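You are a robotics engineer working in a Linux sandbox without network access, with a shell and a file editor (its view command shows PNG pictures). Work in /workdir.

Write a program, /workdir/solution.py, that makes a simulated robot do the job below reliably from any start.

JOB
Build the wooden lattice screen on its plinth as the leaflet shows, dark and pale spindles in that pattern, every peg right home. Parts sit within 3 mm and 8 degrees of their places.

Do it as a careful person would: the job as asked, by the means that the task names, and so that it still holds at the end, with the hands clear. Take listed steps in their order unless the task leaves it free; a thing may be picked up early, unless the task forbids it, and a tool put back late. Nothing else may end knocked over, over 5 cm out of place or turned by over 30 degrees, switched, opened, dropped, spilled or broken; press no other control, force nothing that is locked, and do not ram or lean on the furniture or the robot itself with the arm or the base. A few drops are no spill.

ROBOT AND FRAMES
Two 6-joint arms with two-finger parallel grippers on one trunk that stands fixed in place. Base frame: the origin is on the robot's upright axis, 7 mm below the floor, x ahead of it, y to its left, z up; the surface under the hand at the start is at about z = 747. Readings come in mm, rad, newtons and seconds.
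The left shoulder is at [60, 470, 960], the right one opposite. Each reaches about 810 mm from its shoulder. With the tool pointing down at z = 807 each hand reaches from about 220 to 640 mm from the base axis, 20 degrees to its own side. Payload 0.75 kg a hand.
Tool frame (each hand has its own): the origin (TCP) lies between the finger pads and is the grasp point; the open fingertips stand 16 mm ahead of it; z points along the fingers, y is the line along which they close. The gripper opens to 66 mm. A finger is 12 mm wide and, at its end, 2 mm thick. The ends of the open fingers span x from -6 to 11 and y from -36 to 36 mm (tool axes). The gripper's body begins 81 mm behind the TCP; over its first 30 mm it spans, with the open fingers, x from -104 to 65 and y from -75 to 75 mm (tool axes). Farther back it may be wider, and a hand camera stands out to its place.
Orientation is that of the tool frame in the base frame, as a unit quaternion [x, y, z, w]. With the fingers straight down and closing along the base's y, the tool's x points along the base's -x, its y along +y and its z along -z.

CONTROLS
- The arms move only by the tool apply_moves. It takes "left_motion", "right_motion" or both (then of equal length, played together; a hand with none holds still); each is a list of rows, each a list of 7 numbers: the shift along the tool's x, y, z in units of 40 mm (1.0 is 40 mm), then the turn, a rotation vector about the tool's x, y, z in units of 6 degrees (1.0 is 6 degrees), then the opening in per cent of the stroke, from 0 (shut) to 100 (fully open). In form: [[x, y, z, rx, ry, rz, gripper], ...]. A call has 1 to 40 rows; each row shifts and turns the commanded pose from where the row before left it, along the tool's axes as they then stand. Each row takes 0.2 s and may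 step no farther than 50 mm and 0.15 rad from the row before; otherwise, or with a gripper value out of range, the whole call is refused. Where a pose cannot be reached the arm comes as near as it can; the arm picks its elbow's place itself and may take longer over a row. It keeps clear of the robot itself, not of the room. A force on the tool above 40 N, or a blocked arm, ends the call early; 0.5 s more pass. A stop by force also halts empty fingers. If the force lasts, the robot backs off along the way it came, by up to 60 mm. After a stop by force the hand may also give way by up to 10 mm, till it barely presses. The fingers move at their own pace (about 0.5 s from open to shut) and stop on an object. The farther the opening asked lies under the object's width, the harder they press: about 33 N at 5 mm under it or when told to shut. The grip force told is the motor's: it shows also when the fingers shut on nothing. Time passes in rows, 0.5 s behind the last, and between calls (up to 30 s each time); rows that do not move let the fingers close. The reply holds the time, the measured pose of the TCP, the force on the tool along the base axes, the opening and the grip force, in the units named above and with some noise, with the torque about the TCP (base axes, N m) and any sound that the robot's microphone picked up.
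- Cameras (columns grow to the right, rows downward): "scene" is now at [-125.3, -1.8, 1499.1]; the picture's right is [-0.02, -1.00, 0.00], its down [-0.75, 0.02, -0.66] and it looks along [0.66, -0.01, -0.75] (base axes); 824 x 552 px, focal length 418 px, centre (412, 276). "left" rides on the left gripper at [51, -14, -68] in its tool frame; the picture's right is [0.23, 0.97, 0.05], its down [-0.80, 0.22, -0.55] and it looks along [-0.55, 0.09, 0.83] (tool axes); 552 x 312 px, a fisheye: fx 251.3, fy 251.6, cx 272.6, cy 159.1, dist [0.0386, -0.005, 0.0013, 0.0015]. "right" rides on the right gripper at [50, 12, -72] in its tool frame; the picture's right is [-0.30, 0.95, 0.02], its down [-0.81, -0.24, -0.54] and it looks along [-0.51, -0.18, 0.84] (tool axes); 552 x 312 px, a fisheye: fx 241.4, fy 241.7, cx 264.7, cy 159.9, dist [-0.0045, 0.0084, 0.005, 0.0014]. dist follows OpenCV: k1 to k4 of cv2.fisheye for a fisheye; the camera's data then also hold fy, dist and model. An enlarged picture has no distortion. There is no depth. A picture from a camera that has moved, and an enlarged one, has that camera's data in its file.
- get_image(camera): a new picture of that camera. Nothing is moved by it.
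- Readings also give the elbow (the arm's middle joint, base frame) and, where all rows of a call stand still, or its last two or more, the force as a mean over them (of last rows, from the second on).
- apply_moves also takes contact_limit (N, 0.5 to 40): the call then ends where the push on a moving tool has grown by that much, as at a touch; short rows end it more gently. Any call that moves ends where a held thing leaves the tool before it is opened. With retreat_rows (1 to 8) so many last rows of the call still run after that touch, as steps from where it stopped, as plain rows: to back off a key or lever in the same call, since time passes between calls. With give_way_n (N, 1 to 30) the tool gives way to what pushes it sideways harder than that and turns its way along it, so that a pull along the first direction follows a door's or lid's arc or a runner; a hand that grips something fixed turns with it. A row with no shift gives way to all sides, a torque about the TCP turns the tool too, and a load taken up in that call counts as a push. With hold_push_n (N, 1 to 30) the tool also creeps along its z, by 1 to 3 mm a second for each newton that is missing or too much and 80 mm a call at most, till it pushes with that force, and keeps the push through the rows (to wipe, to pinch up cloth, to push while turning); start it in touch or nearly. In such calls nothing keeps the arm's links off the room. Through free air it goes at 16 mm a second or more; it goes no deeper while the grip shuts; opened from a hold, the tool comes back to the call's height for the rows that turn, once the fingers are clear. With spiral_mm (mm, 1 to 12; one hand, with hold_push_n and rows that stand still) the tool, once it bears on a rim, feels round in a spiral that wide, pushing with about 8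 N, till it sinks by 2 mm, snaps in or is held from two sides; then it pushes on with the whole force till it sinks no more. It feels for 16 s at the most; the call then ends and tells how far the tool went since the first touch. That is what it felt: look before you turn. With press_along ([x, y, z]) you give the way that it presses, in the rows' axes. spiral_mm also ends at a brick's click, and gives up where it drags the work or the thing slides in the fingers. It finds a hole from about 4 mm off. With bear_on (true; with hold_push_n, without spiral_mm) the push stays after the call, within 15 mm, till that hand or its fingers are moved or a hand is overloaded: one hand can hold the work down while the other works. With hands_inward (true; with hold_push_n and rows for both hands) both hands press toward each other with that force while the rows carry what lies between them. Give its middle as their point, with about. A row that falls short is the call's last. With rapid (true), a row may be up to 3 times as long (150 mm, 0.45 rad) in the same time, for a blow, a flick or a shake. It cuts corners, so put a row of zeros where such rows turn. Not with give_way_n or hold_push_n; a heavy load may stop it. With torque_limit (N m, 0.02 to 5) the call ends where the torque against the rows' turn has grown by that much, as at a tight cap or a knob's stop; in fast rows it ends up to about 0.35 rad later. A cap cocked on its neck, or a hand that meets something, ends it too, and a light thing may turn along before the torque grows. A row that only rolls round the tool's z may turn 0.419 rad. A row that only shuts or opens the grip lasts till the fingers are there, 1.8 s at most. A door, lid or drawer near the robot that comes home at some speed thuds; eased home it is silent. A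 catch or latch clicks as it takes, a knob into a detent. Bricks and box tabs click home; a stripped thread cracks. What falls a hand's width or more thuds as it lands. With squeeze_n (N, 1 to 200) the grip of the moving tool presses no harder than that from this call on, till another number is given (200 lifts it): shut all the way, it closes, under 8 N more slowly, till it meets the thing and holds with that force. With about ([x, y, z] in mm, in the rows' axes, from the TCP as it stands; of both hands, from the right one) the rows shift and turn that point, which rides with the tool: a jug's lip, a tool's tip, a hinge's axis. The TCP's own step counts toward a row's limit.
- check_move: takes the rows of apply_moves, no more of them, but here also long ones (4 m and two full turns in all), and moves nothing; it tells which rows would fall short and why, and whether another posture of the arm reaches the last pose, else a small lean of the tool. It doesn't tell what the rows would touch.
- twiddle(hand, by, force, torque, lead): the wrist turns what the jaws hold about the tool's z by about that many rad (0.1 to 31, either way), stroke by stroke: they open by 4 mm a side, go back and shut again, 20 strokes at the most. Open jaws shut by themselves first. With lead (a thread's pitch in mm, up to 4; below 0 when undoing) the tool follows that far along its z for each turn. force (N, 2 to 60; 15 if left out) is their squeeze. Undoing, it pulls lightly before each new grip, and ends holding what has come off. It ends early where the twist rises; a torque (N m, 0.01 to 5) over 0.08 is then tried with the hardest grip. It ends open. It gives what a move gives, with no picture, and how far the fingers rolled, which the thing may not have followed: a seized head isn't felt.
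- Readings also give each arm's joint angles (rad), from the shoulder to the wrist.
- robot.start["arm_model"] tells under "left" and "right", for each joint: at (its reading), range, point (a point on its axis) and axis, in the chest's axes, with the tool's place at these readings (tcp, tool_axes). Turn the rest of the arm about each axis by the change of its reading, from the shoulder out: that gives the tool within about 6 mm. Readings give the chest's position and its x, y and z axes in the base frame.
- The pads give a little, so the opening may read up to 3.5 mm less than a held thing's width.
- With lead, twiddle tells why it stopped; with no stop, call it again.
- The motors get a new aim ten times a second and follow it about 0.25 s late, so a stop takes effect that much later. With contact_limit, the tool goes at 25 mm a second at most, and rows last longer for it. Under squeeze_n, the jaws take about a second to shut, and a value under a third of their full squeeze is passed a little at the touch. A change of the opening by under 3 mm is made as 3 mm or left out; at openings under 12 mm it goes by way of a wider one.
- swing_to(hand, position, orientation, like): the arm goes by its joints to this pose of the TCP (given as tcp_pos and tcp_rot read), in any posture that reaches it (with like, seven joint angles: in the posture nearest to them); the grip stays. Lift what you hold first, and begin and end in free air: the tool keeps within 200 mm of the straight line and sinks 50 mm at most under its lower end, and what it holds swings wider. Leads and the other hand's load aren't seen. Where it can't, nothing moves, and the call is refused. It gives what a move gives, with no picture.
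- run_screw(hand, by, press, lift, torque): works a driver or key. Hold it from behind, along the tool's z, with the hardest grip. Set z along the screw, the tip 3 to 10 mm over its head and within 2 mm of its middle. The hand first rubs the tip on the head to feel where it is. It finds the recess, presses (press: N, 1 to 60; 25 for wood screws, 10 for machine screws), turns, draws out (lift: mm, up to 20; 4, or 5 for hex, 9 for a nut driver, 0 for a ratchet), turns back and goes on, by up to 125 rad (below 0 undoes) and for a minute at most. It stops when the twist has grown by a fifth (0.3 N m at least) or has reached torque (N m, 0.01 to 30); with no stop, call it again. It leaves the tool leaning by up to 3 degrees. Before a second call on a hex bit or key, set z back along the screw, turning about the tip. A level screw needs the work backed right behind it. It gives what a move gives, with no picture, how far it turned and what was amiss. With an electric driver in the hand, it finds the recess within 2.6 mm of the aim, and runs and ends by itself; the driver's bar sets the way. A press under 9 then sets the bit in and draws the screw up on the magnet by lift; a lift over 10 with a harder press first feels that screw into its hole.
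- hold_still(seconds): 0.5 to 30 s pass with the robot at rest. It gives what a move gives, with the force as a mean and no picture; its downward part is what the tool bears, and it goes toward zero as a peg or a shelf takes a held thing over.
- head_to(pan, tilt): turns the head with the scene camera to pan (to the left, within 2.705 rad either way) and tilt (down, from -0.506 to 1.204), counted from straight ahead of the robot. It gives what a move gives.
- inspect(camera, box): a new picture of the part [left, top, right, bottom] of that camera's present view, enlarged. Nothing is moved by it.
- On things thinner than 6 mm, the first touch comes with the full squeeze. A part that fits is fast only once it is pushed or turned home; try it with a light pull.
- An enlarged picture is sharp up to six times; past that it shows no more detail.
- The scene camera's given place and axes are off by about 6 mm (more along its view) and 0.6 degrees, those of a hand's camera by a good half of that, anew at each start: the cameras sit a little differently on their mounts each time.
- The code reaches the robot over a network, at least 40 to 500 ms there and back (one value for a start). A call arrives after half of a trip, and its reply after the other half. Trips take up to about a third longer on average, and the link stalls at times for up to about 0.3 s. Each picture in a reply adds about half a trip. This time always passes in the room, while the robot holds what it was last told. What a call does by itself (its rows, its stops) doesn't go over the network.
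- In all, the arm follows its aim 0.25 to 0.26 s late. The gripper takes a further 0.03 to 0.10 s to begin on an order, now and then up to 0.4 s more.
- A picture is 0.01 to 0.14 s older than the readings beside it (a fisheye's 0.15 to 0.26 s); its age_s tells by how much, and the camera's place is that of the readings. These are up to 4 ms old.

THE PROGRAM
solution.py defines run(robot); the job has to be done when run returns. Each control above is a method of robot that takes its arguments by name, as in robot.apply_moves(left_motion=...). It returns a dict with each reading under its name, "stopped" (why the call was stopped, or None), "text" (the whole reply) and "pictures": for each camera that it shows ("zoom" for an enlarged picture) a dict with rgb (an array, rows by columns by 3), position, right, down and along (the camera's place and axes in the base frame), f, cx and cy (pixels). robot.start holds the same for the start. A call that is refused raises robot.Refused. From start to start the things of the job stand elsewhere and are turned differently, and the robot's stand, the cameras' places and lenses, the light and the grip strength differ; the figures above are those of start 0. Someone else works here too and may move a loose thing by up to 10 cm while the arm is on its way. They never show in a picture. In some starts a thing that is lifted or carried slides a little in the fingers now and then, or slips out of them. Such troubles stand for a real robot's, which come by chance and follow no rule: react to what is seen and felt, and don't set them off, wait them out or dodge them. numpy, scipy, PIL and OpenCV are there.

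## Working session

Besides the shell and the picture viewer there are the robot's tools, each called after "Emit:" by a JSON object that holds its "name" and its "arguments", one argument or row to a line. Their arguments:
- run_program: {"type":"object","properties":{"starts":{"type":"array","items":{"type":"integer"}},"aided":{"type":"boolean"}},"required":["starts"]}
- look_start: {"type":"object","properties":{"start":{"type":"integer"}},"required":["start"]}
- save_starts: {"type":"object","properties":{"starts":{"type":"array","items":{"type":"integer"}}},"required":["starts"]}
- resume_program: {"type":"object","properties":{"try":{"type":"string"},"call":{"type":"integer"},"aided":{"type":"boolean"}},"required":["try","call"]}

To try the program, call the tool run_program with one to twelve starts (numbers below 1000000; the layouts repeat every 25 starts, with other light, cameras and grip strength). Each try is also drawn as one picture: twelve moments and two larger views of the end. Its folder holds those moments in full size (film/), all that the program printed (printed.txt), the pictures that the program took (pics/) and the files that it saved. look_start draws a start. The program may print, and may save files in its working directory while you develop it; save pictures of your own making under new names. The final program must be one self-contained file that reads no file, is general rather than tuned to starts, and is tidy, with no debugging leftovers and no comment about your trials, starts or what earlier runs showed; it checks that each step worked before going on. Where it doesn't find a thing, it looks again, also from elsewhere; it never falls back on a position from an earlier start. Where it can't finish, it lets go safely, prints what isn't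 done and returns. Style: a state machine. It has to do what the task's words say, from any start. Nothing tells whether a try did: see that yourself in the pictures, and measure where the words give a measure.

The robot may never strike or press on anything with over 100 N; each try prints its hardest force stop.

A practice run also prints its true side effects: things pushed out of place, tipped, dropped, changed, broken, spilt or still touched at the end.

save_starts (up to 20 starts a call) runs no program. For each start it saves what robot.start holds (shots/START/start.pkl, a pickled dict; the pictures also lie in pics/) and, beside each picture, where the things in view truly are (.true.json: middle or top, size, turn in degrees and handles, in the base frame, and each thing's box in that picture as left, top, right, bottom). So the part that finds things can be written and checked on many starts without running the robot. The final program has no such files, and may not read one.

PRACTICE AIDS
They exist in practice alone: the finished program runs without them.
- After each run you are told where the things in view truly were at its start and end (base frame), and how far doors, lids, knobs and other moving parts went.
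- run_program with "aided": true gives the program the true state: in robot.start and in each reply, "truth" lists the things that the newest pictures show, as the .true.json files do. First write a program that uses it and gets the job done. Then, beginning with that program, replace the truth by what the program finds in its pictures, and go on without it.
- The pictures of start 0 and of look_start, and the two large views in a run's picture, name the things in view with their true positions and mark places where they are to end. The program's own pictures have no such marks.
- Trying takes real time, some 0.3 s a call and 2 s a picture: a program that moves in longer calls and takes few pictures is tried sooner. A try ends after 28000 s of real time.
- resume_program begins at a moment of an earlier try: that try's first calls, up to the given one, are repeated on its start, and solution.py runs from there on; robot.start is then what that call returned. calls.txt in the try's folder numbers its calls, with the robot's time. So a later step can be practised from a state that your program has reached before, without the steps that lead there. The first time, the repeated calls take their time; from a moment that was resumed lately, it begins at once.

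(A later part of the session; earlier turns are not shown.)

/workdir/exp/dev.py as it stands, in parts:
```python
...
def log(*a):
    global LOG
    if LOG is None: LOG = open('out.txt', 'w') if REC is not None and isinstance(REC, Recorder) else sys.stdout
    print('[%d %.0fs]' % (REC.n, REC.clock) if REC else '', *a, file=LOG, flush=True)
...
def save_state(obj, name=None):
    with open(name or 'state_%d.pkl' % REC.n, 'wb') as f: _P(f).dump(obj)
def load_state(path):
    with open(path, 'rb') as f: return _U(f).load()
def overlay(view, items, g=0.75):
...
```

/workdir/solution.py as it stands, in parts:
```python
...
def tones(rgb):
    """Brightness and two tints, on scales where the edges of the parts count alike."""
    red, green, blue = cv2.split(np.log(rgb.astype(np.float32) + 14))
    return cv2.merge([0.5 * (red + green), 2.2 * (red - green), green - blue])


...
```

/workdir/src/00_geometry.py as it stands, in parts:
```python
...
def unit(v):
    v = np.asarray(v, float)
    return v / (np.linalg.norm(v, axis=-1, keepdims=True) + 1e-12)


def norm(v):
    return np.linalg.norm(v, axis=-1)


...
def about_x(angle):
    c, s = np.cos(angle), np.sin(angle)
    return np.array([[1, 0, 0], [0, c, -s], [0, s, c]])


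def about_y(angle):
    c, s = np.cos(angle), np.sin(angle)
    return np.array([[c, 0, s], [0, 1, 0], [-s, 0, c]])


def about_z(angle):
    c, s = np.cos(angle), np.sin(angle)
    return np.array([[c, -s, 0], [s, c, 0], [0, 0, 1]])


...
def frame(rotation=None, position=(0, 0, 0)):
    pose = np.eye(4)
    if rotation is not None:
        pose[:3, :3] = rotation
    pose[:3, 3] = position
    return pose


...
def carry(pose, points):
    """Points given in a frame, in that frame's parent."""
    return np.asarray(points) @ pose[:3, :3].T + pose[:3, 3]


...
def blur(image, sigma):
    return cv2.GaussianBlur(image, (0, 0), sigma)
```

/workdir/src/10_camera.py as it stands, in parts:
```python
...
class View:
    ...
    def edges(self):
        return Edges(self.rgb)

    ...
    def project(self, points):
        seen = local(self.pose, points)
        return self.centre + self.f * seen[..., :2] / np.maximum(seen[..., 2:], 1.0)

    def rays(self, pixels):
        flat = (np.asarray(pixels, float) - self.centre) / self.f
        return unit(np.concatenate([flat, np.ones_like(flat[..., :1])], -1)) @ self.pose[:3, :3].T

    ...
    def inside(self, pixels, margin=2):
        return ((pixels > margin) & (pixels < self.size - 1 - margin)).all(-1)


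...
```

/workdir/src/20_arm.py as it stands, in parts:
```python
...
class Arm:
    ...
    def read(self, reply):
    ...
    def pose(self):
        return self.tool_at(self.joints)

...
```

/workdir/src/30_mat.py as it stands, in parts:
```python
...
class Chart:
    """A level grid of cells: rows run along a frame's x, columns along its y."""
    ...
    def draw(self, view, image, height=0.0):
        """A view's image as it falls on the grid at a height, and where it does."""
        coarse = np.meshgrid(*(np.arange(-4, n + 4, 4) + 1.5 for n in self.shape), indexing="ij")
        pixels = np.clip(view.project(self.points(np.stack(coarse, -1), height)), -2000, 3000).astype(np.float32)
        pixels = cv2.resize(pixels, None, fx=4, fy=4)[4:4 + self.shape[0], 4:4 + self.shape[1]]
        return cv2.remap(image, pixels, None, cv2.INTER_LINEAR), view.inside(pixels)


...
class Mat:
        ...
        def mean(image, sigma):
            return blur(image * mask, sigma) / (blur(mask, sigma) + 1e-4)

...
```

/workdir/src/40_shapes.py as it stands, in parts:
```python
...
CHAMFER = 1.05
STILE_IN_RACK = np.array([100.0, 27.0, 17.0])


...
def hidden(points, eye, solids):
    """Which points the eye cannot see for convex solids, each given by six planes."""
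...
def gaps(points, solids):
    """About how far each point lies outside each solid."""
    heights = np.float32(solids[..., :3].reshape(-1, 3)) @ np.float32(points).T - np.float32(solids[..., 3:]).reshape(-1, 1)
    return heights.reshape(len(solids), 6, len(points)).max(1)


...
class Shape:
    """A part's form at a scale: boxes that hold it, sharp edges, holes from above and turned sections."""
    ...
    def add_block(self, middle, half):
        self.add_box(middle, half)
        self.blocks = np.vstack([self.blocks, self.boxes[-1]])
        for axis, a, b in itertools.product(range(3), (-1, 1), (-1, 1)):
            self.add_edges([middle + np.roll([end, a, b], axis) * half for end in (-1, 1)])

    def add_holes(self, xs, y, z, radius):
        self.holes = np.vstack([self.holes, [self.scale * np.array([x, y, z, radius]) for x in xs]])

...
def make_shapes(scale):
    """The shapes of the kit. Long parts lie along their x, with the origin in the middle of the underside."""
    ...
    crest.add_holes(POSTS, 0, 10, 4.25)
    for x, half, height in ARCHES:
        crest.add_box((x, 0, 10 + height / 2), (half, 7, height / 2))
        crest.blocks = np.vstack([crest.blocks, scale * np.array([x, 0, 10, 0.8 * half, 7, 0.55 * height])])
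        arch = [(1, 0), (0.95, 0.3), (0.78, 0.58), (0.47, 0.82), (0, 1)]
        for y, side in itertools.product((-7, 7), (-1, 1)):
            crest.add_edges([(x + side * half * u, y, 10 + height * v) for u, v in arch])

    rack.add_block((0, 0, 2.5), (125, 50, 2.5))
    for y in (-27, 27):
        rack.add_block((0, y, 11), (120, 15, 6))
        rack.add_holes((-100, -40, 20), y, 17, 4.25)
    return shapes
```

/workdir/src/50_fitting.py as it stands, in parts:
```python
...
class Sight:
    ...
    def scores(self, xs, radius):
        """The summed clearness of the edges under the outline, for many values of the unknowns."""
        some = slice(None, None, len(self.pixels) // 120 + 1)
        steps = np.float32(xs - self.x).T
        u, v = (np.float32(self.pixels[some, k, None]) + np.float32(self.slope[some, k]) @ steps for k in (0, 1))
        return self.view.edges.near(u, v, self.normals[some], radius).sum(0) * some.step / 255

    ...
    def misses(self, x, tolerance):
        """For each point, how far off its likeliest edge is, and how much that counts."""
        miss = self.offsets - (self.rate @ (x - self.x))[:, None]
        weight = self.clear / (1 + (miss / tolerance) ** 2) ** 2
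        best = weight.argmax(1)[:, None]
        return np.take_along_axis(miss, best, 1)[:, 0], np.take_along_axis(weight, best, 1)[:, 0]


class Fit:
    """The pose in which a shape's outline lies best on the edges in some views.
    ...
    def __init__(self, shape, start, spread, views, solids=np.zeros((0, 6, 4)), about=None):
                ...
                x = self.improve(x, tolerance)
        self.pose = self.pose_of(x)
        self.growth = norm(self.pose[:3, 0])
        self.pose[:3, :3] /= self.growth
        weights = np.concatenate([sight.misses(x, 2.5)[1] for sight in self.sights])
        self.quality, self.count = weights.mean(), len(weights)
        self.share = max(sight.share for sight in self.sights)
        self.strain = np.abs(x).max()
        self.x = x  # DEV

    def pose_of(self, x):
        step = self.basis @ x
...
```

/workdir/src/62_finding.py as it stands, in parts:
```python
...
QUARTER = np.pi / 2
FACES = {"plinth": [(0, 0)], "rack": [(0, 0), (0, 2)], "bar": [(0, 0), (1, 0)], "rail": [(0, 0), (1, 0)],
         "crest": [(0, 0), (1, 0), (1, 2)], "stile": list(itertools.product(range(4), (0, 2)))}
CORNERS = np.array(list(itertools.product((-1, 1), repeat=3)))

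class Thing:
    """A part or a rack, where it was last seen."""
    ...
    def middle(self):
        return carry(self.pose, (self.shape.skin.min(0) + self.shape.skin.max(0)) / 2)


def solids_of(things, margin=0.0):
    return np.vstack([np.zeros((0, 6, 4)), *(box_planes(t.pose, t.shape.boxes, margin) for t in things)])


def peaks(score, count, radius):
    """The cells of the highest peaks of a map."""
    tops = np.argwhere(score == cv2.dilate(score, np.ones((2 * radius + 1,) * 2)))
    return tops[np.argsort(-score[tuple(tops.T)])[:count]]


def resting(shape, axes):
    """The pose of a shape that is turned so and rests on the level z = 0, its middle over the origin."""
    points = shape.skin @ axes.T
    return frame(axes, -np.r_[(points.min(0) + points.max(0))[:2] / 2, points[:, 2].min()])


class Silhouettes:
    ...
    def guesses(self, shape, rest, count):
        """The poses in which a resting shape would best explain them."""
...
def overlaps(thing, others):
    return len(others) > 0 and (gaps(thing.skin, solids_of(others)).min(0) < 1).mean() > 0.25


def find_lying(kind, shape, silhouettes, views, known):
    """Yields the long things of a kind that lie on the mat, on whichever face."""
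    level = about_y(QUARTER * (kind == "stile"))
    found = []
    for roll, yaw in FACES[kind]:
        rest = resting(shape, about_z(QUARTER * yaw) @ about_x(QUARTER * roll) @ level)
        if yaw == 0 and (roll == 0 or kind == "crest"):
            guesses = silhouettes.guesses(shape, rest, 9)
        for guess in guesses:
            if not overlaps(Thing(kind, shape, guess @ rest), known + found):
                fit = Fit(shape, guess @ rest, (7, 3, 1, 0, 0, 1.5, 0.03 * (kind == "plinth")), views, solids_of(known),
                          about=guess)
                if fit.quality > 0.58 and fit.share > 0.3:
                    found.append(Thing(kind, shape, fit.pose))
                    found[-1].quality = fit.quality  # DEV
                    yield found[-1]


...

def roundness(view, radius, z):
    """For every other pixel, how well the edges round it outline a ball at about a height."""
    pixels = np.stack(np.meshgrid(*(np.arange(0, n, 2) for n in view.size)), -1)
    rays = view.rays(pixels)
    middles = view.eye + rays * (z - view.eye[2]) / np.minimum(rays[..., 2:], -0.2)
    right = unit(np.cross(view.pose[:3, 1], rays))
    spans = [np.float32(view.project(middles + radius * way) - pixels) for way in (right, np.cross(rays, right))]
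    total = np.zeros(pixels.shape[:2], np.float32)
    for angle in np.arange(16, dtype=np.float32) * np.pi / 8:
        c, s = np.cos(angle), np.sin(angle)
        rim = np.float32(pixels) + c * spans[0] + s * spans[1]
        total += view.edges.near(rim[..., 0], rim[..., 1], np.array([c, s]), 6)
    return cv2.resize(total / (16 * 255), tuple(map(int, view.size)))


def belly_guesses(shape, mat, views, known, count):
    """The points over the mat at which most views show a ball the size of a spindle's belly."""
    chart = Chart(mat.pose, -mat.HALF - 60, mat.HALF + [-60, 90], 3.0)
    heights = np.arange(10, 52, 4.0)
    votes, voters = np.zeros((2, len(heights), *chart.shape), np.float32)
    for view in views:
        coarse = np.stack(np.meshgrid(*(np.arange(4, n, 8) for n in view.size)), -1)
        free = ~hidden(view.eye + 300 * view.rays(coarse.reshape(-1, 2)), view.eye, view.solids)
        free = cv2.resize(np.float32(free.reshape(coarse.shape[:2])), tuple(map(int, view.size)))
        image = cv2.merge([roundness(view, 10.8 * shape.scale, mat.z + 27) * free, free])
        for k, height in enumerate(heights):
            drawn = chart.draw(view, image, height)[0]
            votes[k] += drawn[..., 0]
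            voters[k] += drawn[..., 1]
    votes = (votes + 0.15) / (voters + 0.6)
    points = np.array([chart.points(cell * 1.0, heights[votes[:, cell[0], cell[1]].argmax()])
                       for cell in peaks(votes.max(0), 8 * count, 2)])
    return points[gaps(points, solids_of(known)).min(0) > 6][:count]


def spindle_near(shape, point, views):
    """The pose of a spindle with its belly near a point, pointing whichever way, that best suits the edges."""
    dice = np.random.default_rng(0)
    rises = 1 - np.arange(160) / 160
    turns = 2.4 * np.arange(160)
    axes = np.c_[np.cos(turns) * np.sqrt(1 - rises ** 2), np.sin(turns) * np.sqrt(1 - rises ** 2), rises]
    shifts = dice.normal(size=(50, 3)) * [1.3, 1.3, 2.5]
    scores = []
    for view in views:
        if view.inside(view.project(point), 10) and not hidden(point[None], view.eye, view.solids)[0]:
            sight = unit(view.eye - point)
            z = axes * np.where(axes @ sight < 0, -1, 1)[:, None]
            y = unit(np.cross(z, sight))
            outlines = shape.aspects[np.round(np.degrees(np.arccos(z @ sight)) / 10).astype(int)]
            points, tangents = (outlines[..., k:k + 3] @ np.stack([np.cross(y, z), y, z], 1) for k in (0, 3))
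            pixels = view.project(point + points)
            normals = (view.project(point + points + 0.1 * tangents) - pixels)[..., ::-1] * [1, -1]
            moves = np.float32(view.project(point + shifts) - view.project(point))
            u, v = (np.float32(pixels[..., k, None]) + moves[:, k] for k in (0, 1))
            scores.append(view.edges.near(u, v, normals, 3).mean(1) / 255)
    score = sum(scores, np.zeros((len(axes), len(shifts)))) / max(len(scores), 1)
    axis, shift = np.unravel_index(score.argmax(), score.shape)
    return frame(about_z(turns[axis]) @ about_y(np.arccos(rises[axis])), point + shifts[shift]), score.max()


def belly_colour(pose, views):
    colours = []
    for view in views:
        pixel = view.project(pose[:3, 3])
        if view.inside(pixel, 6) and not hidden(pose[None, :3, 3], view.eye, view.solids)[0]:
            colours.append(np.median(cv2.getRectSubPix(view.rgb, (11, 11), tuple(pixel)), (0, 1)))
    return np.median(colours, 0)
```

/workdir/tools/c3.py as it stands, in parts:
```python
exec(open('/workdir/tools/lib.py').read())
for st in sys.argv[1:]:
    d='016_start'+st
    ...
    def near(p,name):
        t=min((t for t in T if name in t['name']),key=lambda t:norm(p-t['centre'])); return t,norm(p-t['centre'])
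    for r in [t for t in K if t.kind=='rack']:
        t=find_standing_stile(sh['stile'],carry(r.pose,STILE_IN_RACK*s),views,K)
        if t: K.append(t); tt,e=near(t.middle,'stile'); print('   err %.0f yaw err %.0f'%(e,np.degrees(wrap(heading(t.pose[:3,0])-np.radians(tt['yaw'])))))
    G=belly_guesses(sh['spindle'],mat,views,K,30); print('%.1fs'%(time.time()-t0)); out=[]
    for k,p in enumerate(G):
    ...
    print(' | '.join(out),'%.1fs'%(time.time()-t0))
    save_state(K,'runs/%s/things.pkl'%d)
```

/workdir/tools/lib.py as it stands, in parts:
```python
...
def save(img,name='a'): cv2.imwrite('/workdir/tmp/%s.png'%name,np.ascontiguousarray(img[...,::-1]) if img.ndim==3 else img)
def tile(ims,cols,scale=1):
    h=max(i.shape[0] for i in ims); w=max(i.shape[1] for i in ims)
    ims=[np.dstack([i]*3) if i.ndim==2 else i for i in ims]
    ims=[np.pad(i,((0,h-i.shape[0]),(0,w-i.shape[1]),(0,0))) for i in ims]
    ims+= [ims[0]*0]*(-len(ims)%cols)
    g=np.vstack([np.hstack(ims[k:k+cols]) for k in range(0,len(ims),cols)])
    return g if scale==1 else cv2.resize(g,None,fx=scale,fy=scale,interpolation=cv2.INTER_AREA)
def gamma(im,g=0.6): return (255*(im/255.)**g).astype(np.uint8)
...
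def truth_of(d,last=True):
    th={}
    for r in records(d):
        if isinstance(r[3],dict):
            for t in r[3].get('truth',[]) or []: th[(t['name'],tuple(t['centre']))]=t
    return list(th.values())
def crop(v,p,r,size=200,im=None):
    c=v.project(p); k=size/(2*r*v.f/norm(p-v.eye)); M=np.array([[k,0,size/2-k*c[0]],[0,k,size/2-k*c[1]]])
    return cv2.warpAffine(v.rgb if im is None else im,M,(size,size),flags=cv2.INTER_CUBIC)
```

View /workdir/tmp/a.png

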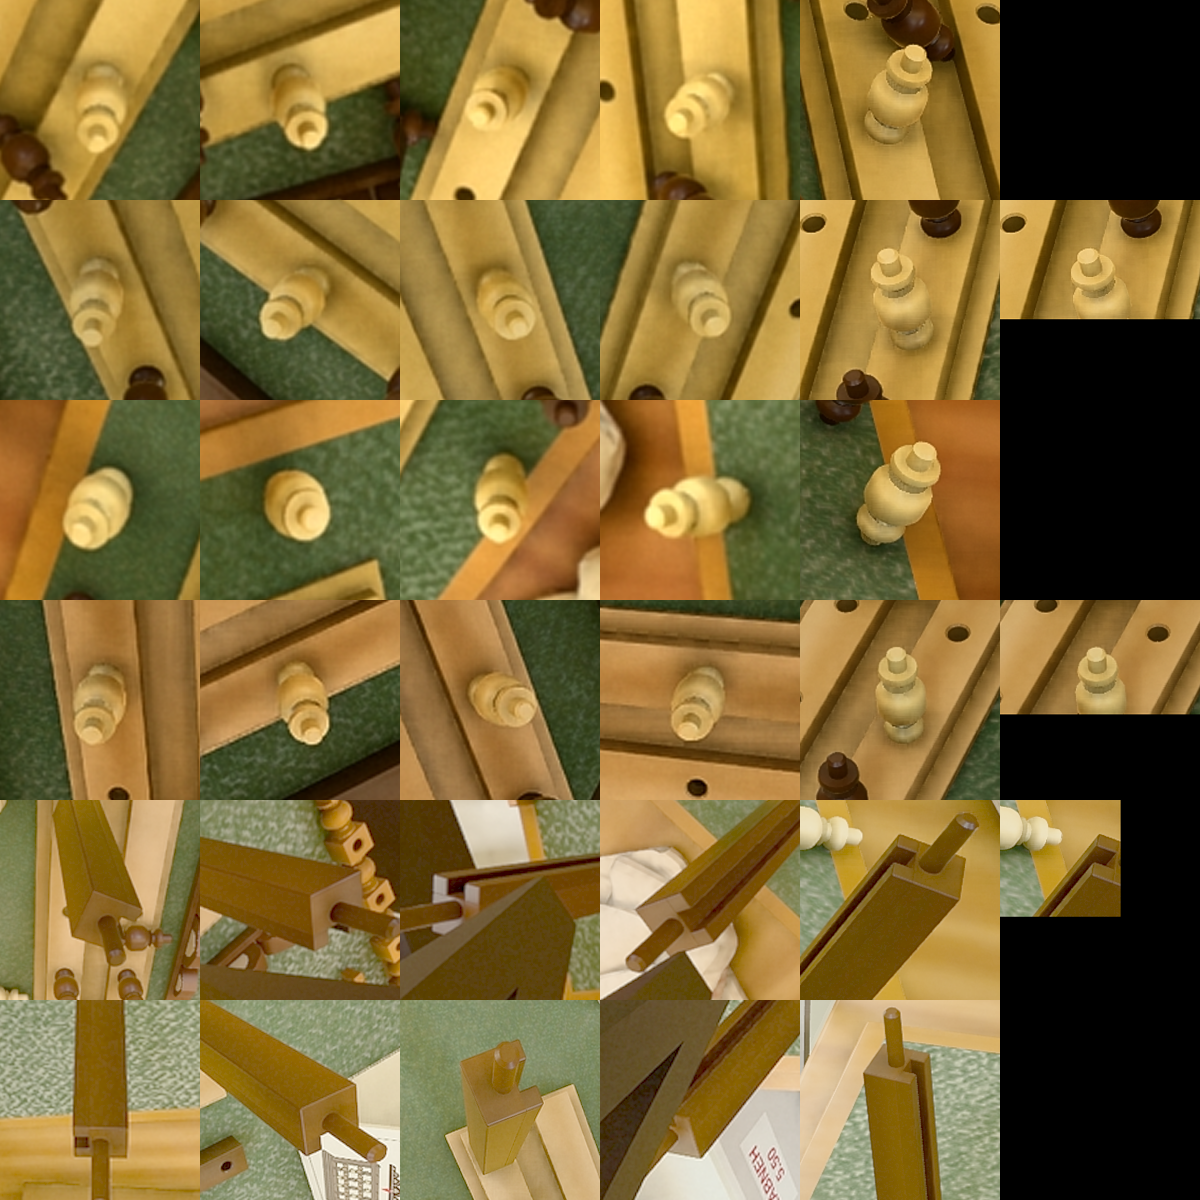

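```bash
cd /workdir && python3 - <<'EOF'
p='src/62_finding.py'; s=open(p).read()
a=s.index('def find_lying'); b=s.index('def roundness')
s=s[:a]+'''def best_fit(fits):
    return max(fits, key=lambda fit: fit.quality)


def find_lying(kind, shape, silhouettes, views, known):
    """Yields the long things of a kind that lie on the mat, on whichever face."""
    known = list(known)
    level = about_y(QUARTER * (kind == "stile"))
    spread = (7, 3, 1, 0, 0, 1.5, 0.03 * (kind == "plinth"))
    for faces in FACES[kind]:
        rests = [resting(shape, about_z(QUARTER * yaw) @ about_x(QUARTER * roll) @ level) for roll, yaw in faces]
        for guess in silhouettes.guesses(shape, rests[0], 12):
            if overlaps(Thing(kind, shape, guess @ rests[0]), known):
                continue
            fit = best_fit(Fit(shape, guess @ rest, spread, views, solids_of(known), about=guess) for rest in rests)
            if kind in ("bar", "rail") and fit.quality > 0.5:
                fit = best_fit(Fit(shape, fit.pose @ frame(position=(x * shape.scale, 0, 0)), (1, 1, 0.5, 0, 0, 0.5), views,
                                   solids_of(known)) for x in (-52, 0, 52))
            if fit.quality > 0.55 and fit.share > 0.3:
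                known.append(Thing(kind, shape, fit.pose))
                known[-1].quality = fit.quality  # DEV
                yield known[-1]


def groove_pose(pose, scale, views):
    """A stile's pose, turned by quarters so that its x comes out of the face with the stripe down its middle."""
    poses, stripes = [pose @ frame(about_z(QUARTER * k)) for k in range(4)], []
    across = (-8.5, -3, -1, 1, 3, 8.5)
    side = scale * np.array([[(12, y, z) for y in across] for z in np.linspace(60, 155, 12)])
    top = scale * np.array([[(x, y, 160) for y in across] for x in np.linspace(7, 10.5, 6)])
    for turned in poses:
        contrasts = [0.05]
        for view, (face, normal) in itertools.product(views, ((side, turned[:3, 0]), (top, turned[:3, 2]))):
            points, sight = carry(turned, face), unit(view.eye - carry(turned, face[-1, 2]))
            pixels = np.float32(view.project(points))
            seen = view.inside(pixels) & ~hidden(points.reshape(-1, 3), view.eye, view.solids).reshape(-1, 6)
            if sight @ normal > 0.2 and sight @ turned[:3, 0] > -0.4 and seen.all(1).sum() > 3:
                shades = cv2.remap(view.edges.tones, pixels, None, cv2.INTER_LINEAR)[seen.all(1), :, 0]
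                steps = np.minimum(np.abs(shades - shades[:, :1]), np.abs(shades - shades[:, -1:]))
                contrasts.append(np.median(steps.max(1)))
        stripes.append(np.mean(contrasts))
    log("groove", np.array(stripes))
    return poses[np.argmax(stripes)]


def find_standing_stile(shape, foot, views, known):
    """The stile that stands at a point, turned whichever way, or None."""
    fit = best_fit(Fit(shape, frame(about_z(yaw), foot), (1, 1, 1, 0.7, 0.7, 12), views, solids_of(known))
                   for yaw in np.radians([0, 120, 240]))
    fit = Fit(shape, groove_pose(fit.pose, shape.scale, views), (0.5, 0.5, 0.5, 0.3, 0.3, 3), views, solids_of(known))
    log("stile", fit.quality)
    return Thing("stile", shape, fit.pose) if fit.quality > 0.5 else None


'''+s[b:]
a=s.index('FACES = '); b=s.index('CORNERS = ')
s=s[:a]+'''FACES = {"plinth": [[(0, 0)]], "rack": [[(0, 0), (0, 2)]], "bar": [[(0, 0), (1, 0)]], "rail": [[(0, 0), (1, 0)]],
         "crest": [[(0, 0)], [(1, 0)], [(1, 2)]], "stile": [list(itertools.product(range(4), (0, 2)))]}
'''+s[b:]
open(p,'w').write(s)
p='src/50_fitting.py'; s=open(p).read()
s=s.replace("""        self.x = x  # DEV
""","""        self.x = x  # DEV
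        self.each = np.array([sight.misses(x, 2.5)[1].mean() for sight in self.sights])  # DEV
""")
open(p,'w').write(s)
p='tools/c3.py'; s=open(p).read()
s=s[:s.index("    G=belly_guesses")]+"    save_state(K,'runs/%s/things.pkl'%d)\n"
s=s.replace("for st in sys","_o=[]\ndef log(*a): print(*[np.round(x,2) for x in a[1:]],end=' ')\nfor st in sys")
open(p,'w').write(s)
EOF
(python3 tools/c3.py 0 1 3 4 5 7 > tmp/o1.txt &  python3 tools/c3.py 9 11 12 14 17 20 > tmp/o2.txt; wait); cat tmp/o1.txt tmp/o2.txt
```

```text
== 0 0.944 rack 0.59 rack 0.74 rail 0.88 crest 0.68 bar 0.84 bar 0.83 5.2s
[0.62 0.12 0.06 0.05] 0.8    err 4 yaw err -0
[0.08 0.97 0.04 0.04] 0.79    err 6 yaw err 0
== 1 0.983 rack 0.71 rack 0.71 rail 0.88 crest 0.68 bar 0.82 bar 0.81 5.5s
[0.62 0.04 0.05 0.07] 0.74    err 7 yaw err 1
[0.63 0.05 0.08 0.04] 0.7    err 10 yaw err 2
== 3 0.982 rack 0.66 rack 0.71 rail 0.83 crest 0.66 bar 0.81 bar 0.81 6.4s
[0.04 0.09 0.87 0.05] 0.78    err 4 yaw err 1
[0.56 0.05 0.07 0.03] 0.8    err 4 yaw err 0
== 4 0.926 rack 0.69 rack 0.69 rail 0.84 crest 0.66 bar 0.82 bar 0.83 4.5s
[0.68 0.07 0.05 0.04] 0.83    err 5 yaw err 1
[0.05 0.58 0.04 0.06] 0.7    err 7 yaw err 0
== 5 0.985 rack 0.68 rack 0.66 rail 0.87 crest 0.74 bar 0.84 bar 0.83 6.3s
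[0.04 0.06 0.71 0.06] 0.76    err 3 yaw err 1
[0.83 0.08 0.07 0.06] 0.8    err 3 yaw err -1
== 7 0.971 rack 0.66 rack 0.71 rail 0.86 crest 0.65 bar 0.65 bar 0.81 5.6s
[0.06 0.13 0.09 0.05] 0.26 [0.06 0.15 0.48 0.05] 0.79    err 4 yaw err 0
== 9 0.973 rack 0.67 rack 0.68 rail 0.81 crest 0.67 bar 0.80 5.9s
[0.13 0.05 0.8  0.05] 0.8    err 7 yaw err 0
[0.81 0.04 0.08 0.15] 0.78    err 6 yaw err 0
== 11 0.946 rack 0.67 rack 0.69 rail 0.95 crest 0.71 bar 0.86 bar 0.86 6.5s
[0.21 0.04 0.1  0.05] 0.8    err 3 yaw err 0
[0.81 0.06 0.06 0.07] 0.8    err 3 yaw err 1
== 12 0.941 rack 0.61 rack 0.71 rail 0.81 crest 0.72 bar 0.79 5.2s
[0.04 0.86 0.03 0.04] 0.78    err 3 yaw err -0
[0.08 0.07 0.05 0.52] 0.75    err 3 yaw err 1
== 14 0.928 rack 0.65 rack 0.60 rail 0.85 crest 0.65 bar 0.83 6.9s
[0.14 0.14 0.11 0.1 ] 0.29 [0.07 0.04 0.06 0.89] 0.77    err 5 yaw err 0
== 17 0.962 rack 0.64 rack 0.57 rail 0.88 crest 0.68 bar 0.84 bar 0.84 5.9s
[0.68 0.07 0.05 0.05] 0.8    err 10 yaw err -0
[0.04 0.56 0.06 0.04] 0.78    err 10 yaw err -0
== 20 0.954 rack 0.71 rack 0.62 rail 0.80 crest 0.70 bar 0.82 bar 0.81 5.3s
[0.39 0.03 0.11 0.05] 0.68    err 5 yaw err -2
[0.62 0.03 0.06 0.05] 0.82    err 5 yaw err -0
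```

```bash
cd /workdir && python3 - <<'EOF'
exec(open('/workdir/tools/lib.py').read())
ims=[]
for st,k in (('7',0),('7',2),('14',0),('17',4)):
    d='016_start'+st
    head,arms,mat,mosaic,V,leaf=load_state('runs/%s/survey2.pkl'%d); K=load_state('runs/%s/things.pkl'%d)
    ims.append(overlay(mosaic[k],[Fit(t.shape,t.pose,(.5,.5,.5,0,0,.2),mosaic) for t in K],1.0))
save(tile(ims,2,0.9))
EOF
```

```text
(no output)
```

View /workdir/tmp/a.png

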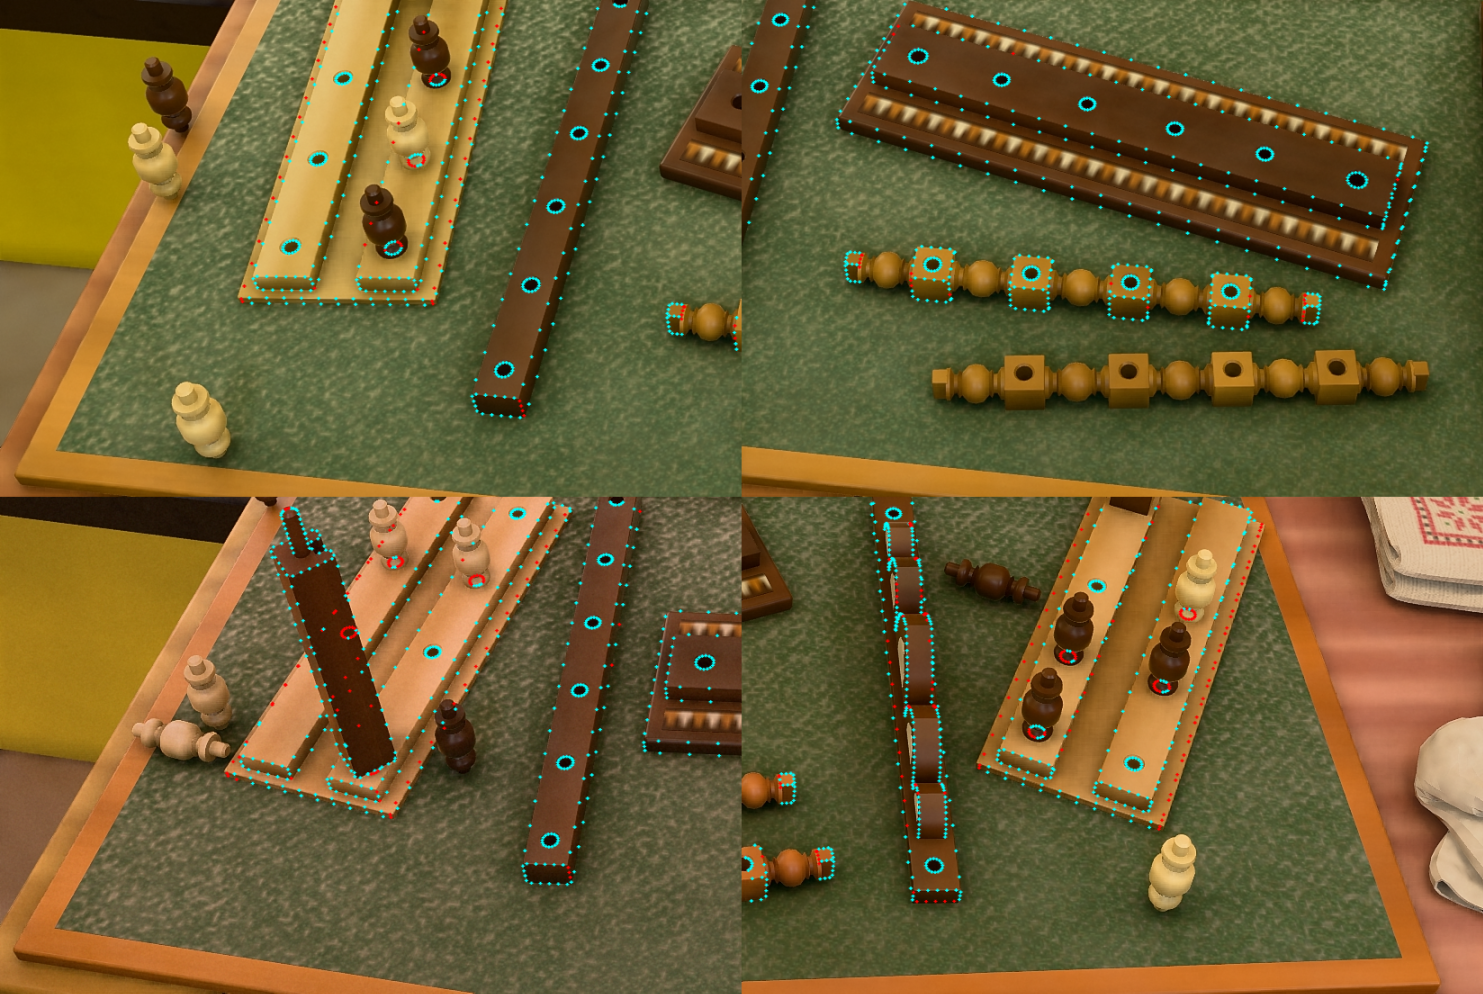

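```bash
cd /workdir && python3 - <<'EOF'
p='src/40_shapes.py'; s=open(p).read()
s=s.replace("rack.add_block((0, 0, 2.5), (125, 50, 2.5))","rack.add_block((0, 0, 3), (124, 48.5, 2.5))").replace("(0, y, 11), (120, 15, 6)","(0, y, 11.5), (120, 15, 6)").replace("y, 17, 4.25","y, 17.5, 4.25")
s=s.replace("STILE_IN_RACK = np.array([100.0, 27.0, 17.0])\n","")
open(p,'w').write(s)
p='src/62_finding.py'; s=open(p).read()
s=s.replace("if fit.quality > 0.55 and fit.share > 0.3:","if fit.quality > SURE[kind] and fit.share > 0.45:")
s=s.replace("CORNERS = ",'SURE = {"plinth": 0.55, "rack": 0.48, "bar": 0.66, "rail": 0.66, "crest": 0.54, "stile": 0.56, "spindle": 0.52}\nCORNERS = ')
a=s.index('def find_standing_stile'); b=s.index('def roundness')
s=s[:a]+'''def poll(mat, views, images, heights):
    """The mean of images, one for each view, at the points over the mat. Returns it by height, and its chart."""
    chart = Chart(mat.pose, -mat.HALF - 60, mat.HALF + [-60, 90], 3.0)
    votes, voters = np.zeros((2, len(heights), *chart.shape), np.float32)
    for view, image in zip(views, images):
        coarse = np.stack(np.meshgrid(*(np.arange(4, n, 8) for n in view.size)), -1)
        free = ~hidden(view.eye + 300 * view.rays(coarse.reshape(-1, 2)), view.eye, view.solids)
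        free = cv2.resize(np.float32(free.reshape(coarse.shape[:2])), tuple(map(int, view.size)))
        image = cv2.merge([np.float32(image) * free, free])
        for k, height in enumerate(heights):
            drawn = chart.draw(view, image, height)[0]
            votes[k] += drawn[..., 0]
            voters[k] += drawn[..., 1]
    return (votes + 0.15) / (voters + 0.6), chart


def find_standing_stiles(shape, mat, views, known):
    """Yields the stiles that stand upright: where all views show dark wood at all heights."""
    known = list(known)
    dark = [(view.edges.tones[..., 0] < np.log(95)) & (view.edges.tones[..., 1] > 0.33) for view in views]
    votes, chart = poll(mat, views, dark, shape.scale * np.linspace(25, 170, 8))
    votes = blur(votes.mean(0), 2)
    for cell in peaks(votes, 6, 8):
        foot = chart.points(cell * 1.0, 17.5 * shape.scale)
        if votes[tuple(cell)] < 0.45 or overlaps(Thing("stile", shape, frame(None, foot)), known):
            continue
        fit = best_fit(Fit(shape, frame(about_z(yaw), foot), (4, 4, 3, 0.7, 0.7, 12), views, solids_of(known))
                       for yaw in np.radians([0, 120, 240]))
        fit = Fit(shape, groove_pose(fit.pose, shape.scale, views), (1, 1, 1, 0.3, 0.3, 3), views, solids_of(known))
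        log("stile", votes[tuple(cell)], fit.quality)
        if fit.quality > SURE["stile"]:
            known.append(Thing("stile", shape, fit.pose))
            yield known[-1]


'''+s[b:]
a=s.index('    chart = Chart(mat.pose, -mat.HALF - 60, mat.HALF + [-60, 90], 3.0)\n    heights'); b=s.index("    points = np.array([chart.points(cell * 1.0, heights")
s=s[:a]+'''    heights = np.arange(10, 52, 4.0)
    votes, chart = poll(mat, views, [roundness(view, 10.8 * shape.scale, mat.z + 27) for view in views], heights)
'''+s[b:]
s=s.replace('    log("groove", np.array(stripes))\n','')
open(p,'w').write(s)
p='tools/c3.py'; s=open(p).read()
s=s.replace("""    for r in [t for t in K if t.kind=='rack']:
        t=find_standing_stile(sh['stile'],carry(r.pose,STILE_IN_RACK*s),views,K)
""","""    for t in itertools.islice(find_standing_stiles(sh['stile'],mat,views,K),2):
""")
open(p,'w').write(s)
EOF
(python3 tools/c3.py 0 1 3 4 5 7 > tmp/o1.txt &  python3 tools/c3.py 9 11 12 14 17 20 > tmp/o2.txt; wait); cat tmp/o1.txt tmp/o2.txt | tr '\n' ' ' | sed 's/==/\n/g; s/  */ /g'
cat > tools/c4.py <<'EOF'
exec(open('/workdir/tools/lib.py').read())
for st in sys.argv[1:]:
    d='016_start'+st
    head,arms,mat,mosaic,V,leaf=load_state('runs/%s/survey2.pkl'%d); T=truth_of(d); K=load_state('runs/%s/things.pkl'%d)
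    views=mosaic+V[:4]+V[9:13]; sh=make_shapes(K[0].shape.scale)
    A=np.array([t.middle for t in K if t.kind in('plinth','stile')]); B=np.array([min((t['centre'] for t in T),key=lambda c:norm(a-c)) for a in A])
    M=cv2.estimateAffinePartial2D(B[:,:2],A[:,:2],method=cv2.LMEDS)[0]
    for t in T: t['p']=np.r_[M@np.r_[t['centre'][:2],1],t['centre'][2]+(A-B)[:,2].mean()]
    G=belly_guesses(sh['spindle'],mat,views,K,60)
    for t in T:
        if 'spindle' in t['name'] and t['tilt']==0:
            k=norm(G-t['p']).argmin(); f=Fit(sh['spindle'],frame(None,t['p']),(1,1,1,1,1,0),views,solids_of(K))
            if f.quality<.6 or norm(G[k]-t['p'])>5 or k>20: print(st,t['name'][0],'rank',k,G[k]-f.pose[:3,3],'%.2f'%f.quality,f.each,f.pose[:3,3]-t['p'])
EOF
echo; python3 tools/c4.py 1 7 12 11 17
```

```text
 0 0.944 rack 0.57 rack 0.71 rail 0.88 crest 0.68 bar 0.84 bar 0.83 5.1s 0.9 0.79 err 6 yaw err 0 0.87 0.8 err 4 yaw err -0 
 1 0.983 rack 0.68 rack 0.67 rail 0.88 crest 0.68 bar 0.82 bar 0.81 5.1s 0.88 0.69 err 10 yaw err 2 0.77 0.74 err 7 yaw err 1 
 3 0.982 rack 0.61 rack 0.69 rail 0.83 crest 0.66 bar 0.81 bar 0.81 6.0s 0.89 0.8 err 4 yaw err 1 0.56 0.33 0.56 0.32 0.53 0.35 0.5 0.34 
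 4 0.926 rack 0.65 rack 0.67 rail 0.84 crest 0.66 bar 0.82 bar 0.83 4.7s 0.89 0.7 err 7 yaw err 0 0.83 0.82 err 5 yaw err 1 
 5 0.985 rack 0.63 rack 0.64 rail 0.87 crest 0.74 bar 0.84 bar 0.83 5.7s 0.9 0.8 err 3 yaw err -1 0.83 0.76 err 3 yaw err 1 
 7 0.971 rack 0.60 rack 0.66 rail 0.86 crest 0.65 bar 0.81 bar 0.82 5.3s 0.84 0.77 err 2 yaw err -0 0.72 0.79 err 4 yaw err 0 
 9 0.973 rack 0.63 rack 0.66 rail 0.81 crest 0.67 bar 0.80 5.5s 0.89 0.8 err 7 yaw err 0 0.88 0.78 err 6 yaw err 0 
 11 0.946 rack 0.65 rack 0.68 rail 0.95 crest 0.71 bar 0.86 bar 0.86 5.7s 0.91 0.8 err 3 yaw err 1 0.79 0.8 err 3 yaw err 0 
 12 0.941 rack 0.66 rack 0.59 rail 0.81 crest 0.72 bar 0.79 4.7s 0.9 0.76 err 3 yaw err -1 0.84 0.75 err 3 yaw err 1 
 14 0.928 rack 0.58 rack 0.62 rail 0.85 crest 0.65 bar 0.83 5.7s 0.89 0.76 err 5 yaw err 0 0.88 0.71 err 6 yaw err 1 
 17 0.962 rack 0.62 rack 0.56 rail 0.88 crest 0.68 bar 0.84 bar 0.84 5.4s 0.87 0.77 err 10 yaw err -0 0.87 0.8 err 10 yaw err -0 
 20 0.954 rack 0.65 rack 0.68 rail 0.80 crest 0.70 bar 0.82 bar 0.81 5.4s 0.9 0.82 err 5 yaw err -0 0.79 0.37 0.77 0.68 err 5 yaw err -1 Traceback (most recent call last):
  File "/workdir/tools/c4.py", line 7, in <module>
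    M=cv2.estimateAffinePartial2D(B[:,:2],A[:,:2],method=cv2.LMEDS)[0]
      ~~~~~~~~~~~~~~~~~~~~~~~~~~~^^^^^^^^^^^^^^^^^^^^^^^^^^^^^^^^^^
cv2.error: OpenCV(4.12.0) /io/opencv/modules/calib3d/src/ptsetreg.cpp:1108: error: (-215:Assertion failed) count >= 0 && to.checkVector(2) == count in function 'estimateAffinePartial2D'
```

```bash
cd /workdir && sed -i 's/B\[:,:2\],A\[:,:2\],method/np.float32(B[:,:2]),np.float32(A[:,:2]),method/' tools/c4.py && (python3 tools/c4.py 1 7 12 11 17 > tmp/o1.txt & python3 - <<'EOF'
exec(open('/workdir/tools/lib.py').read())
D=[]
for st in '0 3 4 7 11 12 20'.split():
    d='016_start'+st
    head,arms,mat,mosaic,V,leaf=load_state('runs/%s/survey2.pkl'%d); K=load_state('runs/%s/things.pkl'%d); T=truth_of(d)
    out=[]
    for t in T:
        if 'stile' in t['name']:
            p=np.array(t['centre'])+K[0].middle-[t for t in T if 'plinth' in t['name']][0]['centre']
            for v in mosaic+V[:4]+V[9:13]:
                if v.inside(v.project(p)) and not hidden(p[None],v.eye,v.solids)[0]: u,w=v.project(p).astype(int); out.append('%d,%d'%tuple(v.rgb[w,u,:2]))
    print(st,*out)
    if st in '4 11 20'.split(): D+=[(t,mosaic) for t in K if t.kind=='rack']
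def q(p):
    r=[]
    for t,mosaic in D:
        rack=Shape(t.shape.scale); rack.add_block((0,0,p[2]/2),(p[0],p[1],p[2]/2))
        for y in (-p[3],p[3]): rack.add_block((0,y,(p[2]+p[4])/2),(p[5],p[6],(p[4]-p[2])/2)); rack.add_holes((-100,-40,20),y,p[4],4.25)
        r.append(Fit(rack,t.pose,(.5,.5,.2,0,0,.2),mosaic).quality)
    return np.mean(r)
p=np.array([125,50,5,27,17,120,15.]); b=q(p)
for it in range(2):
    for k in range(7):
        for sg in (1,-1):
            while True:
                n=p.copy(); n[k]+=sg*.5; c=q(n)
                if c>b: p,b=n,c
                else: break
    print(p,b)
EOF
wait); cat tmp/o1.txt
```

```text
0 71,30 70,30 85,36 45,15 61,26 63,28 70,30 57,26 57,29
3 67,35 65,33 100,57 126,70 123,76 139,81 68,33 70,35 64,33 43,22 53,27 56,26
4 70,37 83,48 31,11 68,33 82,45 48,25 42,21 39,21 53,31 45,24
7 72,45 71,42 73,43 96,65 63,36 34,19 52,30 107,76 36,20
11 74,37 86,40 95,51 79,38 57,28 55,26 57,30 46,21 29,13 49,24
12 66,37 67,35 70,36 108,72 62,31 39,13 44,23 57,28 66,30 55,23 45,20
20 73,39 84,39 82,35 124,69 87,44 39,20 54,26 38,18 65,40 47,24
[125.   52.    5.   27.   16.5 120.   15. ] 0.7740079783553683
[125.   52.    4.5  27.   16.5 120.   15. ] 0.7756761083584743
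1 d rank 3 [-0.51  0.15  1.85] 0.57 [0.68 0.56 0.54 0.5  0.57] [ 0.47 -0.38  0.59]
1 d rank 10 [ 0.12 -1.23  9.62] 0.58 [0.76 0.6  0.53 0.59 0.57 0.44] [-0.    0.35  0.81]
1 p rank 0 [-2.32  1.27 17.58] 0.65 [0.75 0.64 0.61 0.64 0.51] [0.36 1.03 0.85]
1 p rank 13 [ 1.21  1.54 13.26] 0.57 [0.68 0.72 0.53 0.59 0.52 0.59 0.45] [-0.27  0.4   1.18]
7 p rank 7 [-0.27  1.64 14.12] 0.66 [0.71 0.67 0.69 0.67 0.63 0.61] [-0.63 -0.02  1.11]
7 p rank 1 [ 2.25  1.98 13.79] 0.62 [0.68 0.65 0.6  0.55 0.63] [-0.42  0.36  1.45]
7 p rank 16 [-1.03  0.73 14.  ] 0.57 [0.68 0.72 0.55 0.49 0.58 0.51 0.55] [0.02 0.03 1.23]
7 p rank 13 [-0.22  0.07 13.97] 0.58 [0.61 0.68 0.54 0.6  0.48 0.59 0.56] [-0.18 -0.06  1.26]
12 d rank 13 [ 2.18 -2.29 -1.93] 0.59 [0.52 0.66 0.6  0.58 0.6  0.54] [-0.13  1.31  0.71]
12 p rank 9 [ 0.16 -0.04 14.95] 0.65 [0.68 0.75 0.61 0.67 0.58 0.61] [ 1.1  -0.51  0.83]
11 p rank 18 [-0.65 -1.16 10.74] 0.61 [0.71 0.59 0.6  0.54 0.57] [0.46 0.36 0.8 ]
11 d rank 38 [ 1.28 -0.65  2.56] 0.63 [0.54 0.68 0.68 0.64] [-0.2  -0.26  0.99]
11 p rank 9 [-0.23  0.99 13.9 ] 0.66 [0.74 0.84 0.64 0.63 0.63 0.61] [-0.07 -0.08  0.64]
17 p rank 8 [ 1.02 -0.74 14.01] 0.62 [0.76 0.59 0.59 0.57 0.59 0.53] [ 0.31 -0.16  0.41]
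17 p rank 3 [-1.06 -1.44 14.18] 0.66 [0.75 0.65 0.63 0.64 0.61] [ 0.33 -0.73  0.24]
17 p rank 12 [1.32 0.81 9.45] 0.66 [0.75 0.78 0.64 0.58 0.63 0.56 0.59] [ 0.71 -0.23 -0.03]
```

```bash
cd /workdir && python3 - <<'EOF'
p='src/40_shapes.py'; s=open(p).read()
s=s.replace("rack.add_block((0, 0, 3), (124, 48.5, 2.5))","rack.add_block((0, 0, 2.25), (125, 52, 2.25))").replace("(0, y, 11.5), (120, 15, 6)","(0, y, 10.5), (120, 15, 6)").replace("y, 17.5, 4.25","y, 16.5, 4.25")
open(p,'w').write(s)
p='src/62_finding.py'; s=open(p).read()
s=s.replace("np.log(95)","np.log(125)").replace("peaks(votes, 6, 8)","peaks(votes, 8, 8)")
s=s.replace("    shifts = dice.normal(size=(50, 3)) * [1.3, 1.3, 2.5]\n","    shifts = np.c_[1.3 * dice.normal(size=(120, 2)), np.linspace(-18, 5, 120)]\n")
a=s.index('def belly_colour')
s=s[:a]+'''def tone_of(pose, views):
    """Whether the spindle at a pose is dark or pale."""
    shades = []
    for view in views:
        pixel = view.project(pose[:3, 3])
        if view.inside(pixel, 6) and not hidden(pose[None, :3, 3], view.eye, view.solids)[0]:
            shades.append(np.median(cv2.getRectSubPix(view.rgb, (11, 11), tuple(pixel))[..., 1]))
    return "pale" if shades and np.median(shades) > 85 else "dark"


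def find_spindles(shape, mat, views, known):
    """Yields the spindles that stand, lean or lie about."""
    known = list(known)
    for point in belly_guesses(shape, mat, views, known, 70):
        if gaps(point[None], solids_of(known)).min() > 4:
            fit = Fit(shape, spindle_near(shape, point, views), (1.5, 1.5, 1.5, 5, 5, 0), views, solids_of(known))
            found = Thing("spindle", shape, fit.pose, tone_of(fit.pose, views))
            found.quality = fit.quality; QS.append(fit.quality)  # DEV
            if fit.quality > SURE["spindle"] and not overlaps(found, known):
                known.append(found)
                yield found
QS = []  # DEV
'''
s=s.replace("point + shifts[shift]), score.max()","point + shifts[shift])")
s=s.replace("""    scores = []
    for view in views:
        if view.inside(view.project(point), 10)""","""    score = np.zeros((len(axes), len(shifts)))
    for view in views:
        if view.inside(view.project(point), 10)""").replace("""            scores.append(view.edges.near(u, v, normals, 3).mean(1) / 255)
    score = sum(scores, np.zeros((len(axes), len(shifts)))) / max(len(scores), 1)
""","""            score += view.edges.near(u, v, normals, 3).mean(1)
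""")
open(p,'w').write(s)
p='tools/c4.py'; s=open(p).read()
s=s[:s.index("    G=belly")]+'''    t0=time.time(); QS.clear(); F=list(itertools.islice(find_spindles(sh['spindle'],mat,views,K),12)); out=[]
    for t in T:
        if 'spindle' in t['name']:
            f=min(F,key=lambda f:norm(f.middle-t['p'])); e=norm(f.middle-t['p']); dt=np.degrees(np.arccos(abs(f.pose[2,2])))-min(t['tilt'],180-t['tilt'])
            if e>3 or abs(dt)>3 or f.tone[0]!=t['name'][0]: out.append((t['name'],t['centre'],round(e),round(dt)))
    q=np.array(QS); print(st,len(F),len(q),'min true %.2f max false %.2f'%(min(f.quality for f in F),np.r_[q[q<=SURE['spindle']],0].max()),out,'%.0fs'%(time.time()-t0))
    save_state(K+F,'runs/%s/things2.pkl'%d)
'''
open(p,'w').write(s)
EOF
((python3 tools/c3.py 0 1 3 4 5 7 >/dev/null; python3 tools/c4.py 0 1 3 4 5 7) > tmp/o1.txt & (python3 tools/c3.py 9 11 12 14 17 20 >/dev/null; python3 tools/c4.py 9 11 12 14 17 20) > tmp/o2.txt; wait); cat tmp/o1.txt tmp/o2.txt
```

```text
0 12 62 min true 0.64 max false 0.50 [] 23s
1 11 70 min true 0.56 max false 0.49 [('dark spindle', [490.0, -295.0, 755.0], 87, -43)] 23s
3 12 25 min true 0.62 max false 0.46 [] 13s
4 11 69 min true 0.57 max false 0.47 [('pale spindle', [481.0, 274.0, 759.0], 66, -68)] 23s
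5 12 21 min true 0.64 max false 0.47 [] 12s
7 12 17 min true 0.57 max false 0.44 [] 7s
9 11 70 min true 0.59 max false 0.52 [('pale spindle', [487.0, 293.0, 763.0], 43, -90)] 24s
11 12 38 min true 0.56 max false 0.50 [('dark spindle', [543.0, -244.0, 773.0], 35, -50)] 16s
12 12 14 min true 0.61 max false 0.44 [] 9s
14 11 70 min true 0.56 max false 0.45 [('dark spindle', [408.0, -330.0, 782.0], 49, -3)] 26s
17 12 16 min true 0.62 max false 0.45 [] 10s
20 12 16 min true 0.58 max false 0.45 [] 10s
```

```bash
cd /workdir && python3 - <<'EOF'
exec(open('/workdir/tools/lib.py').read())
ims=[]
for st,p in (('1',(490,-295,755)),('4',(481,274,759)),('9',(487,293,763)),('11',(543,-244,773)),('14',(408,-330,782))):
    d='016_start'+st
    head,arms,mat,mosaic,V,leaf=load_state('runs/%s/survey2.pkl'%d); K=load_state('runs/%s/things2.pkl'%d); T=truth_of(d)
    views=mosaic+V[:4]+V[9:13]; sh=K[-1].shape
    A=np.array([t.middle for t in K if t.kind in('plinth','stile')]); B=np.array([min((t['centre'] for t in T),key=lambda c:norm(a-c)) for a in A])
    M=cv2.estimateAffinePartial2D(np.float32(B[:,:2]),np.float32(A[:,:2]),method=cv2.LMEDS)[0]
    p=np.r_[M@np.r_[p[:2],1],p[2]+(A-B)[:,2].mean()]; vs=(V[:4] if p[1]>0 else V[9:13])+[v for v in mosaic if v.inside(v.project(p))][:2]
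    ims+=[gamma(crop(v,p,45,220,overlay(v,[(t.shape,t.pose) for t in K if t.kind=='spindle'],1)),.7) for v in vs]+[np.zeros((200,200,3),np.uint8)]*(6-len(vs))
    K0=[t for t in K if t.kind!='spindle']
    G=belly_guesses(sh,mat,views,K0,200); k=norm(G-p).argmin(); f=Fit(sh,spindle_near(sh,p,views),(1.5,1.5,1.5,5,5,0),views,solids_of(K0))
    print(st,k,G[k]-p,f.quality,f.each,f.pose[:3,3]-p,gaps(p[None],solids_of(K0)).min(),(gaps(Thing('',sh,f.pose).skin,solids_of(K0)).min(0)<1).mean(), [(t.middle.round(),round(t.quality,2)) for t in K if t.kind=='spindle' and t.quality<.58])
save(tile(ims,6))
EOF
```

```text
1 8 [-1.39 -0.24  1.39] 0.6359043979710866 [0.72 0.74 0.56 0.62 0.62 0.54] [-0.05  0.74  0.86] 11.850235 0.0391304347826087 [(array([ 308., -300.,  770.]), np.float64(0.58)), (array([443., 236., 770.]), np.float64(0.58)), (array([503., 257., 779.]), np.float64(0.57)), (array([ 417., -267.,  768.]), np.float64(0.56))]
4 0 [-0.19 -0.01  0.41] 0.44763757364547624 [0.49 0.49 0.41 0.43 0.44 0.46] [-0.49  1.27  0.27] 12.028183 0.0045045045045045045 [(array([ 375., -257.,  766.]), np.float64(0.57)), (array([ 440., -220.,  766.]), np.float64(0.58))]
9 7 [ 0.79 -0.41  1.07] 0.3304856939049818 [0.26 0.33 0.33 0.41 0.29 0.36] [  0.62  -2.56 -11.45] 26.04007 0.0 []
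11 92 [-1.16 -2.86  2.46] 0.5821857122962409 [0.64 0.74 0.6  0.49 0.59 0.59] [-0.44  0.04  0.37] 11.918549 0.15315315315315314 [(array([615., 549., 764.]), np.float64(0.56))]
14 18 [-0.02 -2.32  1.03] 0.6188089226814634 [0.75 0.72 0.55 0.56 0.61 0.57] [-0.07 -0.61  0.35] 9.245605 0.07207207207207207 [(array([452., 217., 783.]), np.float64(0.58)), (array([573., 226., 791.]), np.float64(0.58)), (array([480., 350., 783.]), np.float64(0.56))]
```

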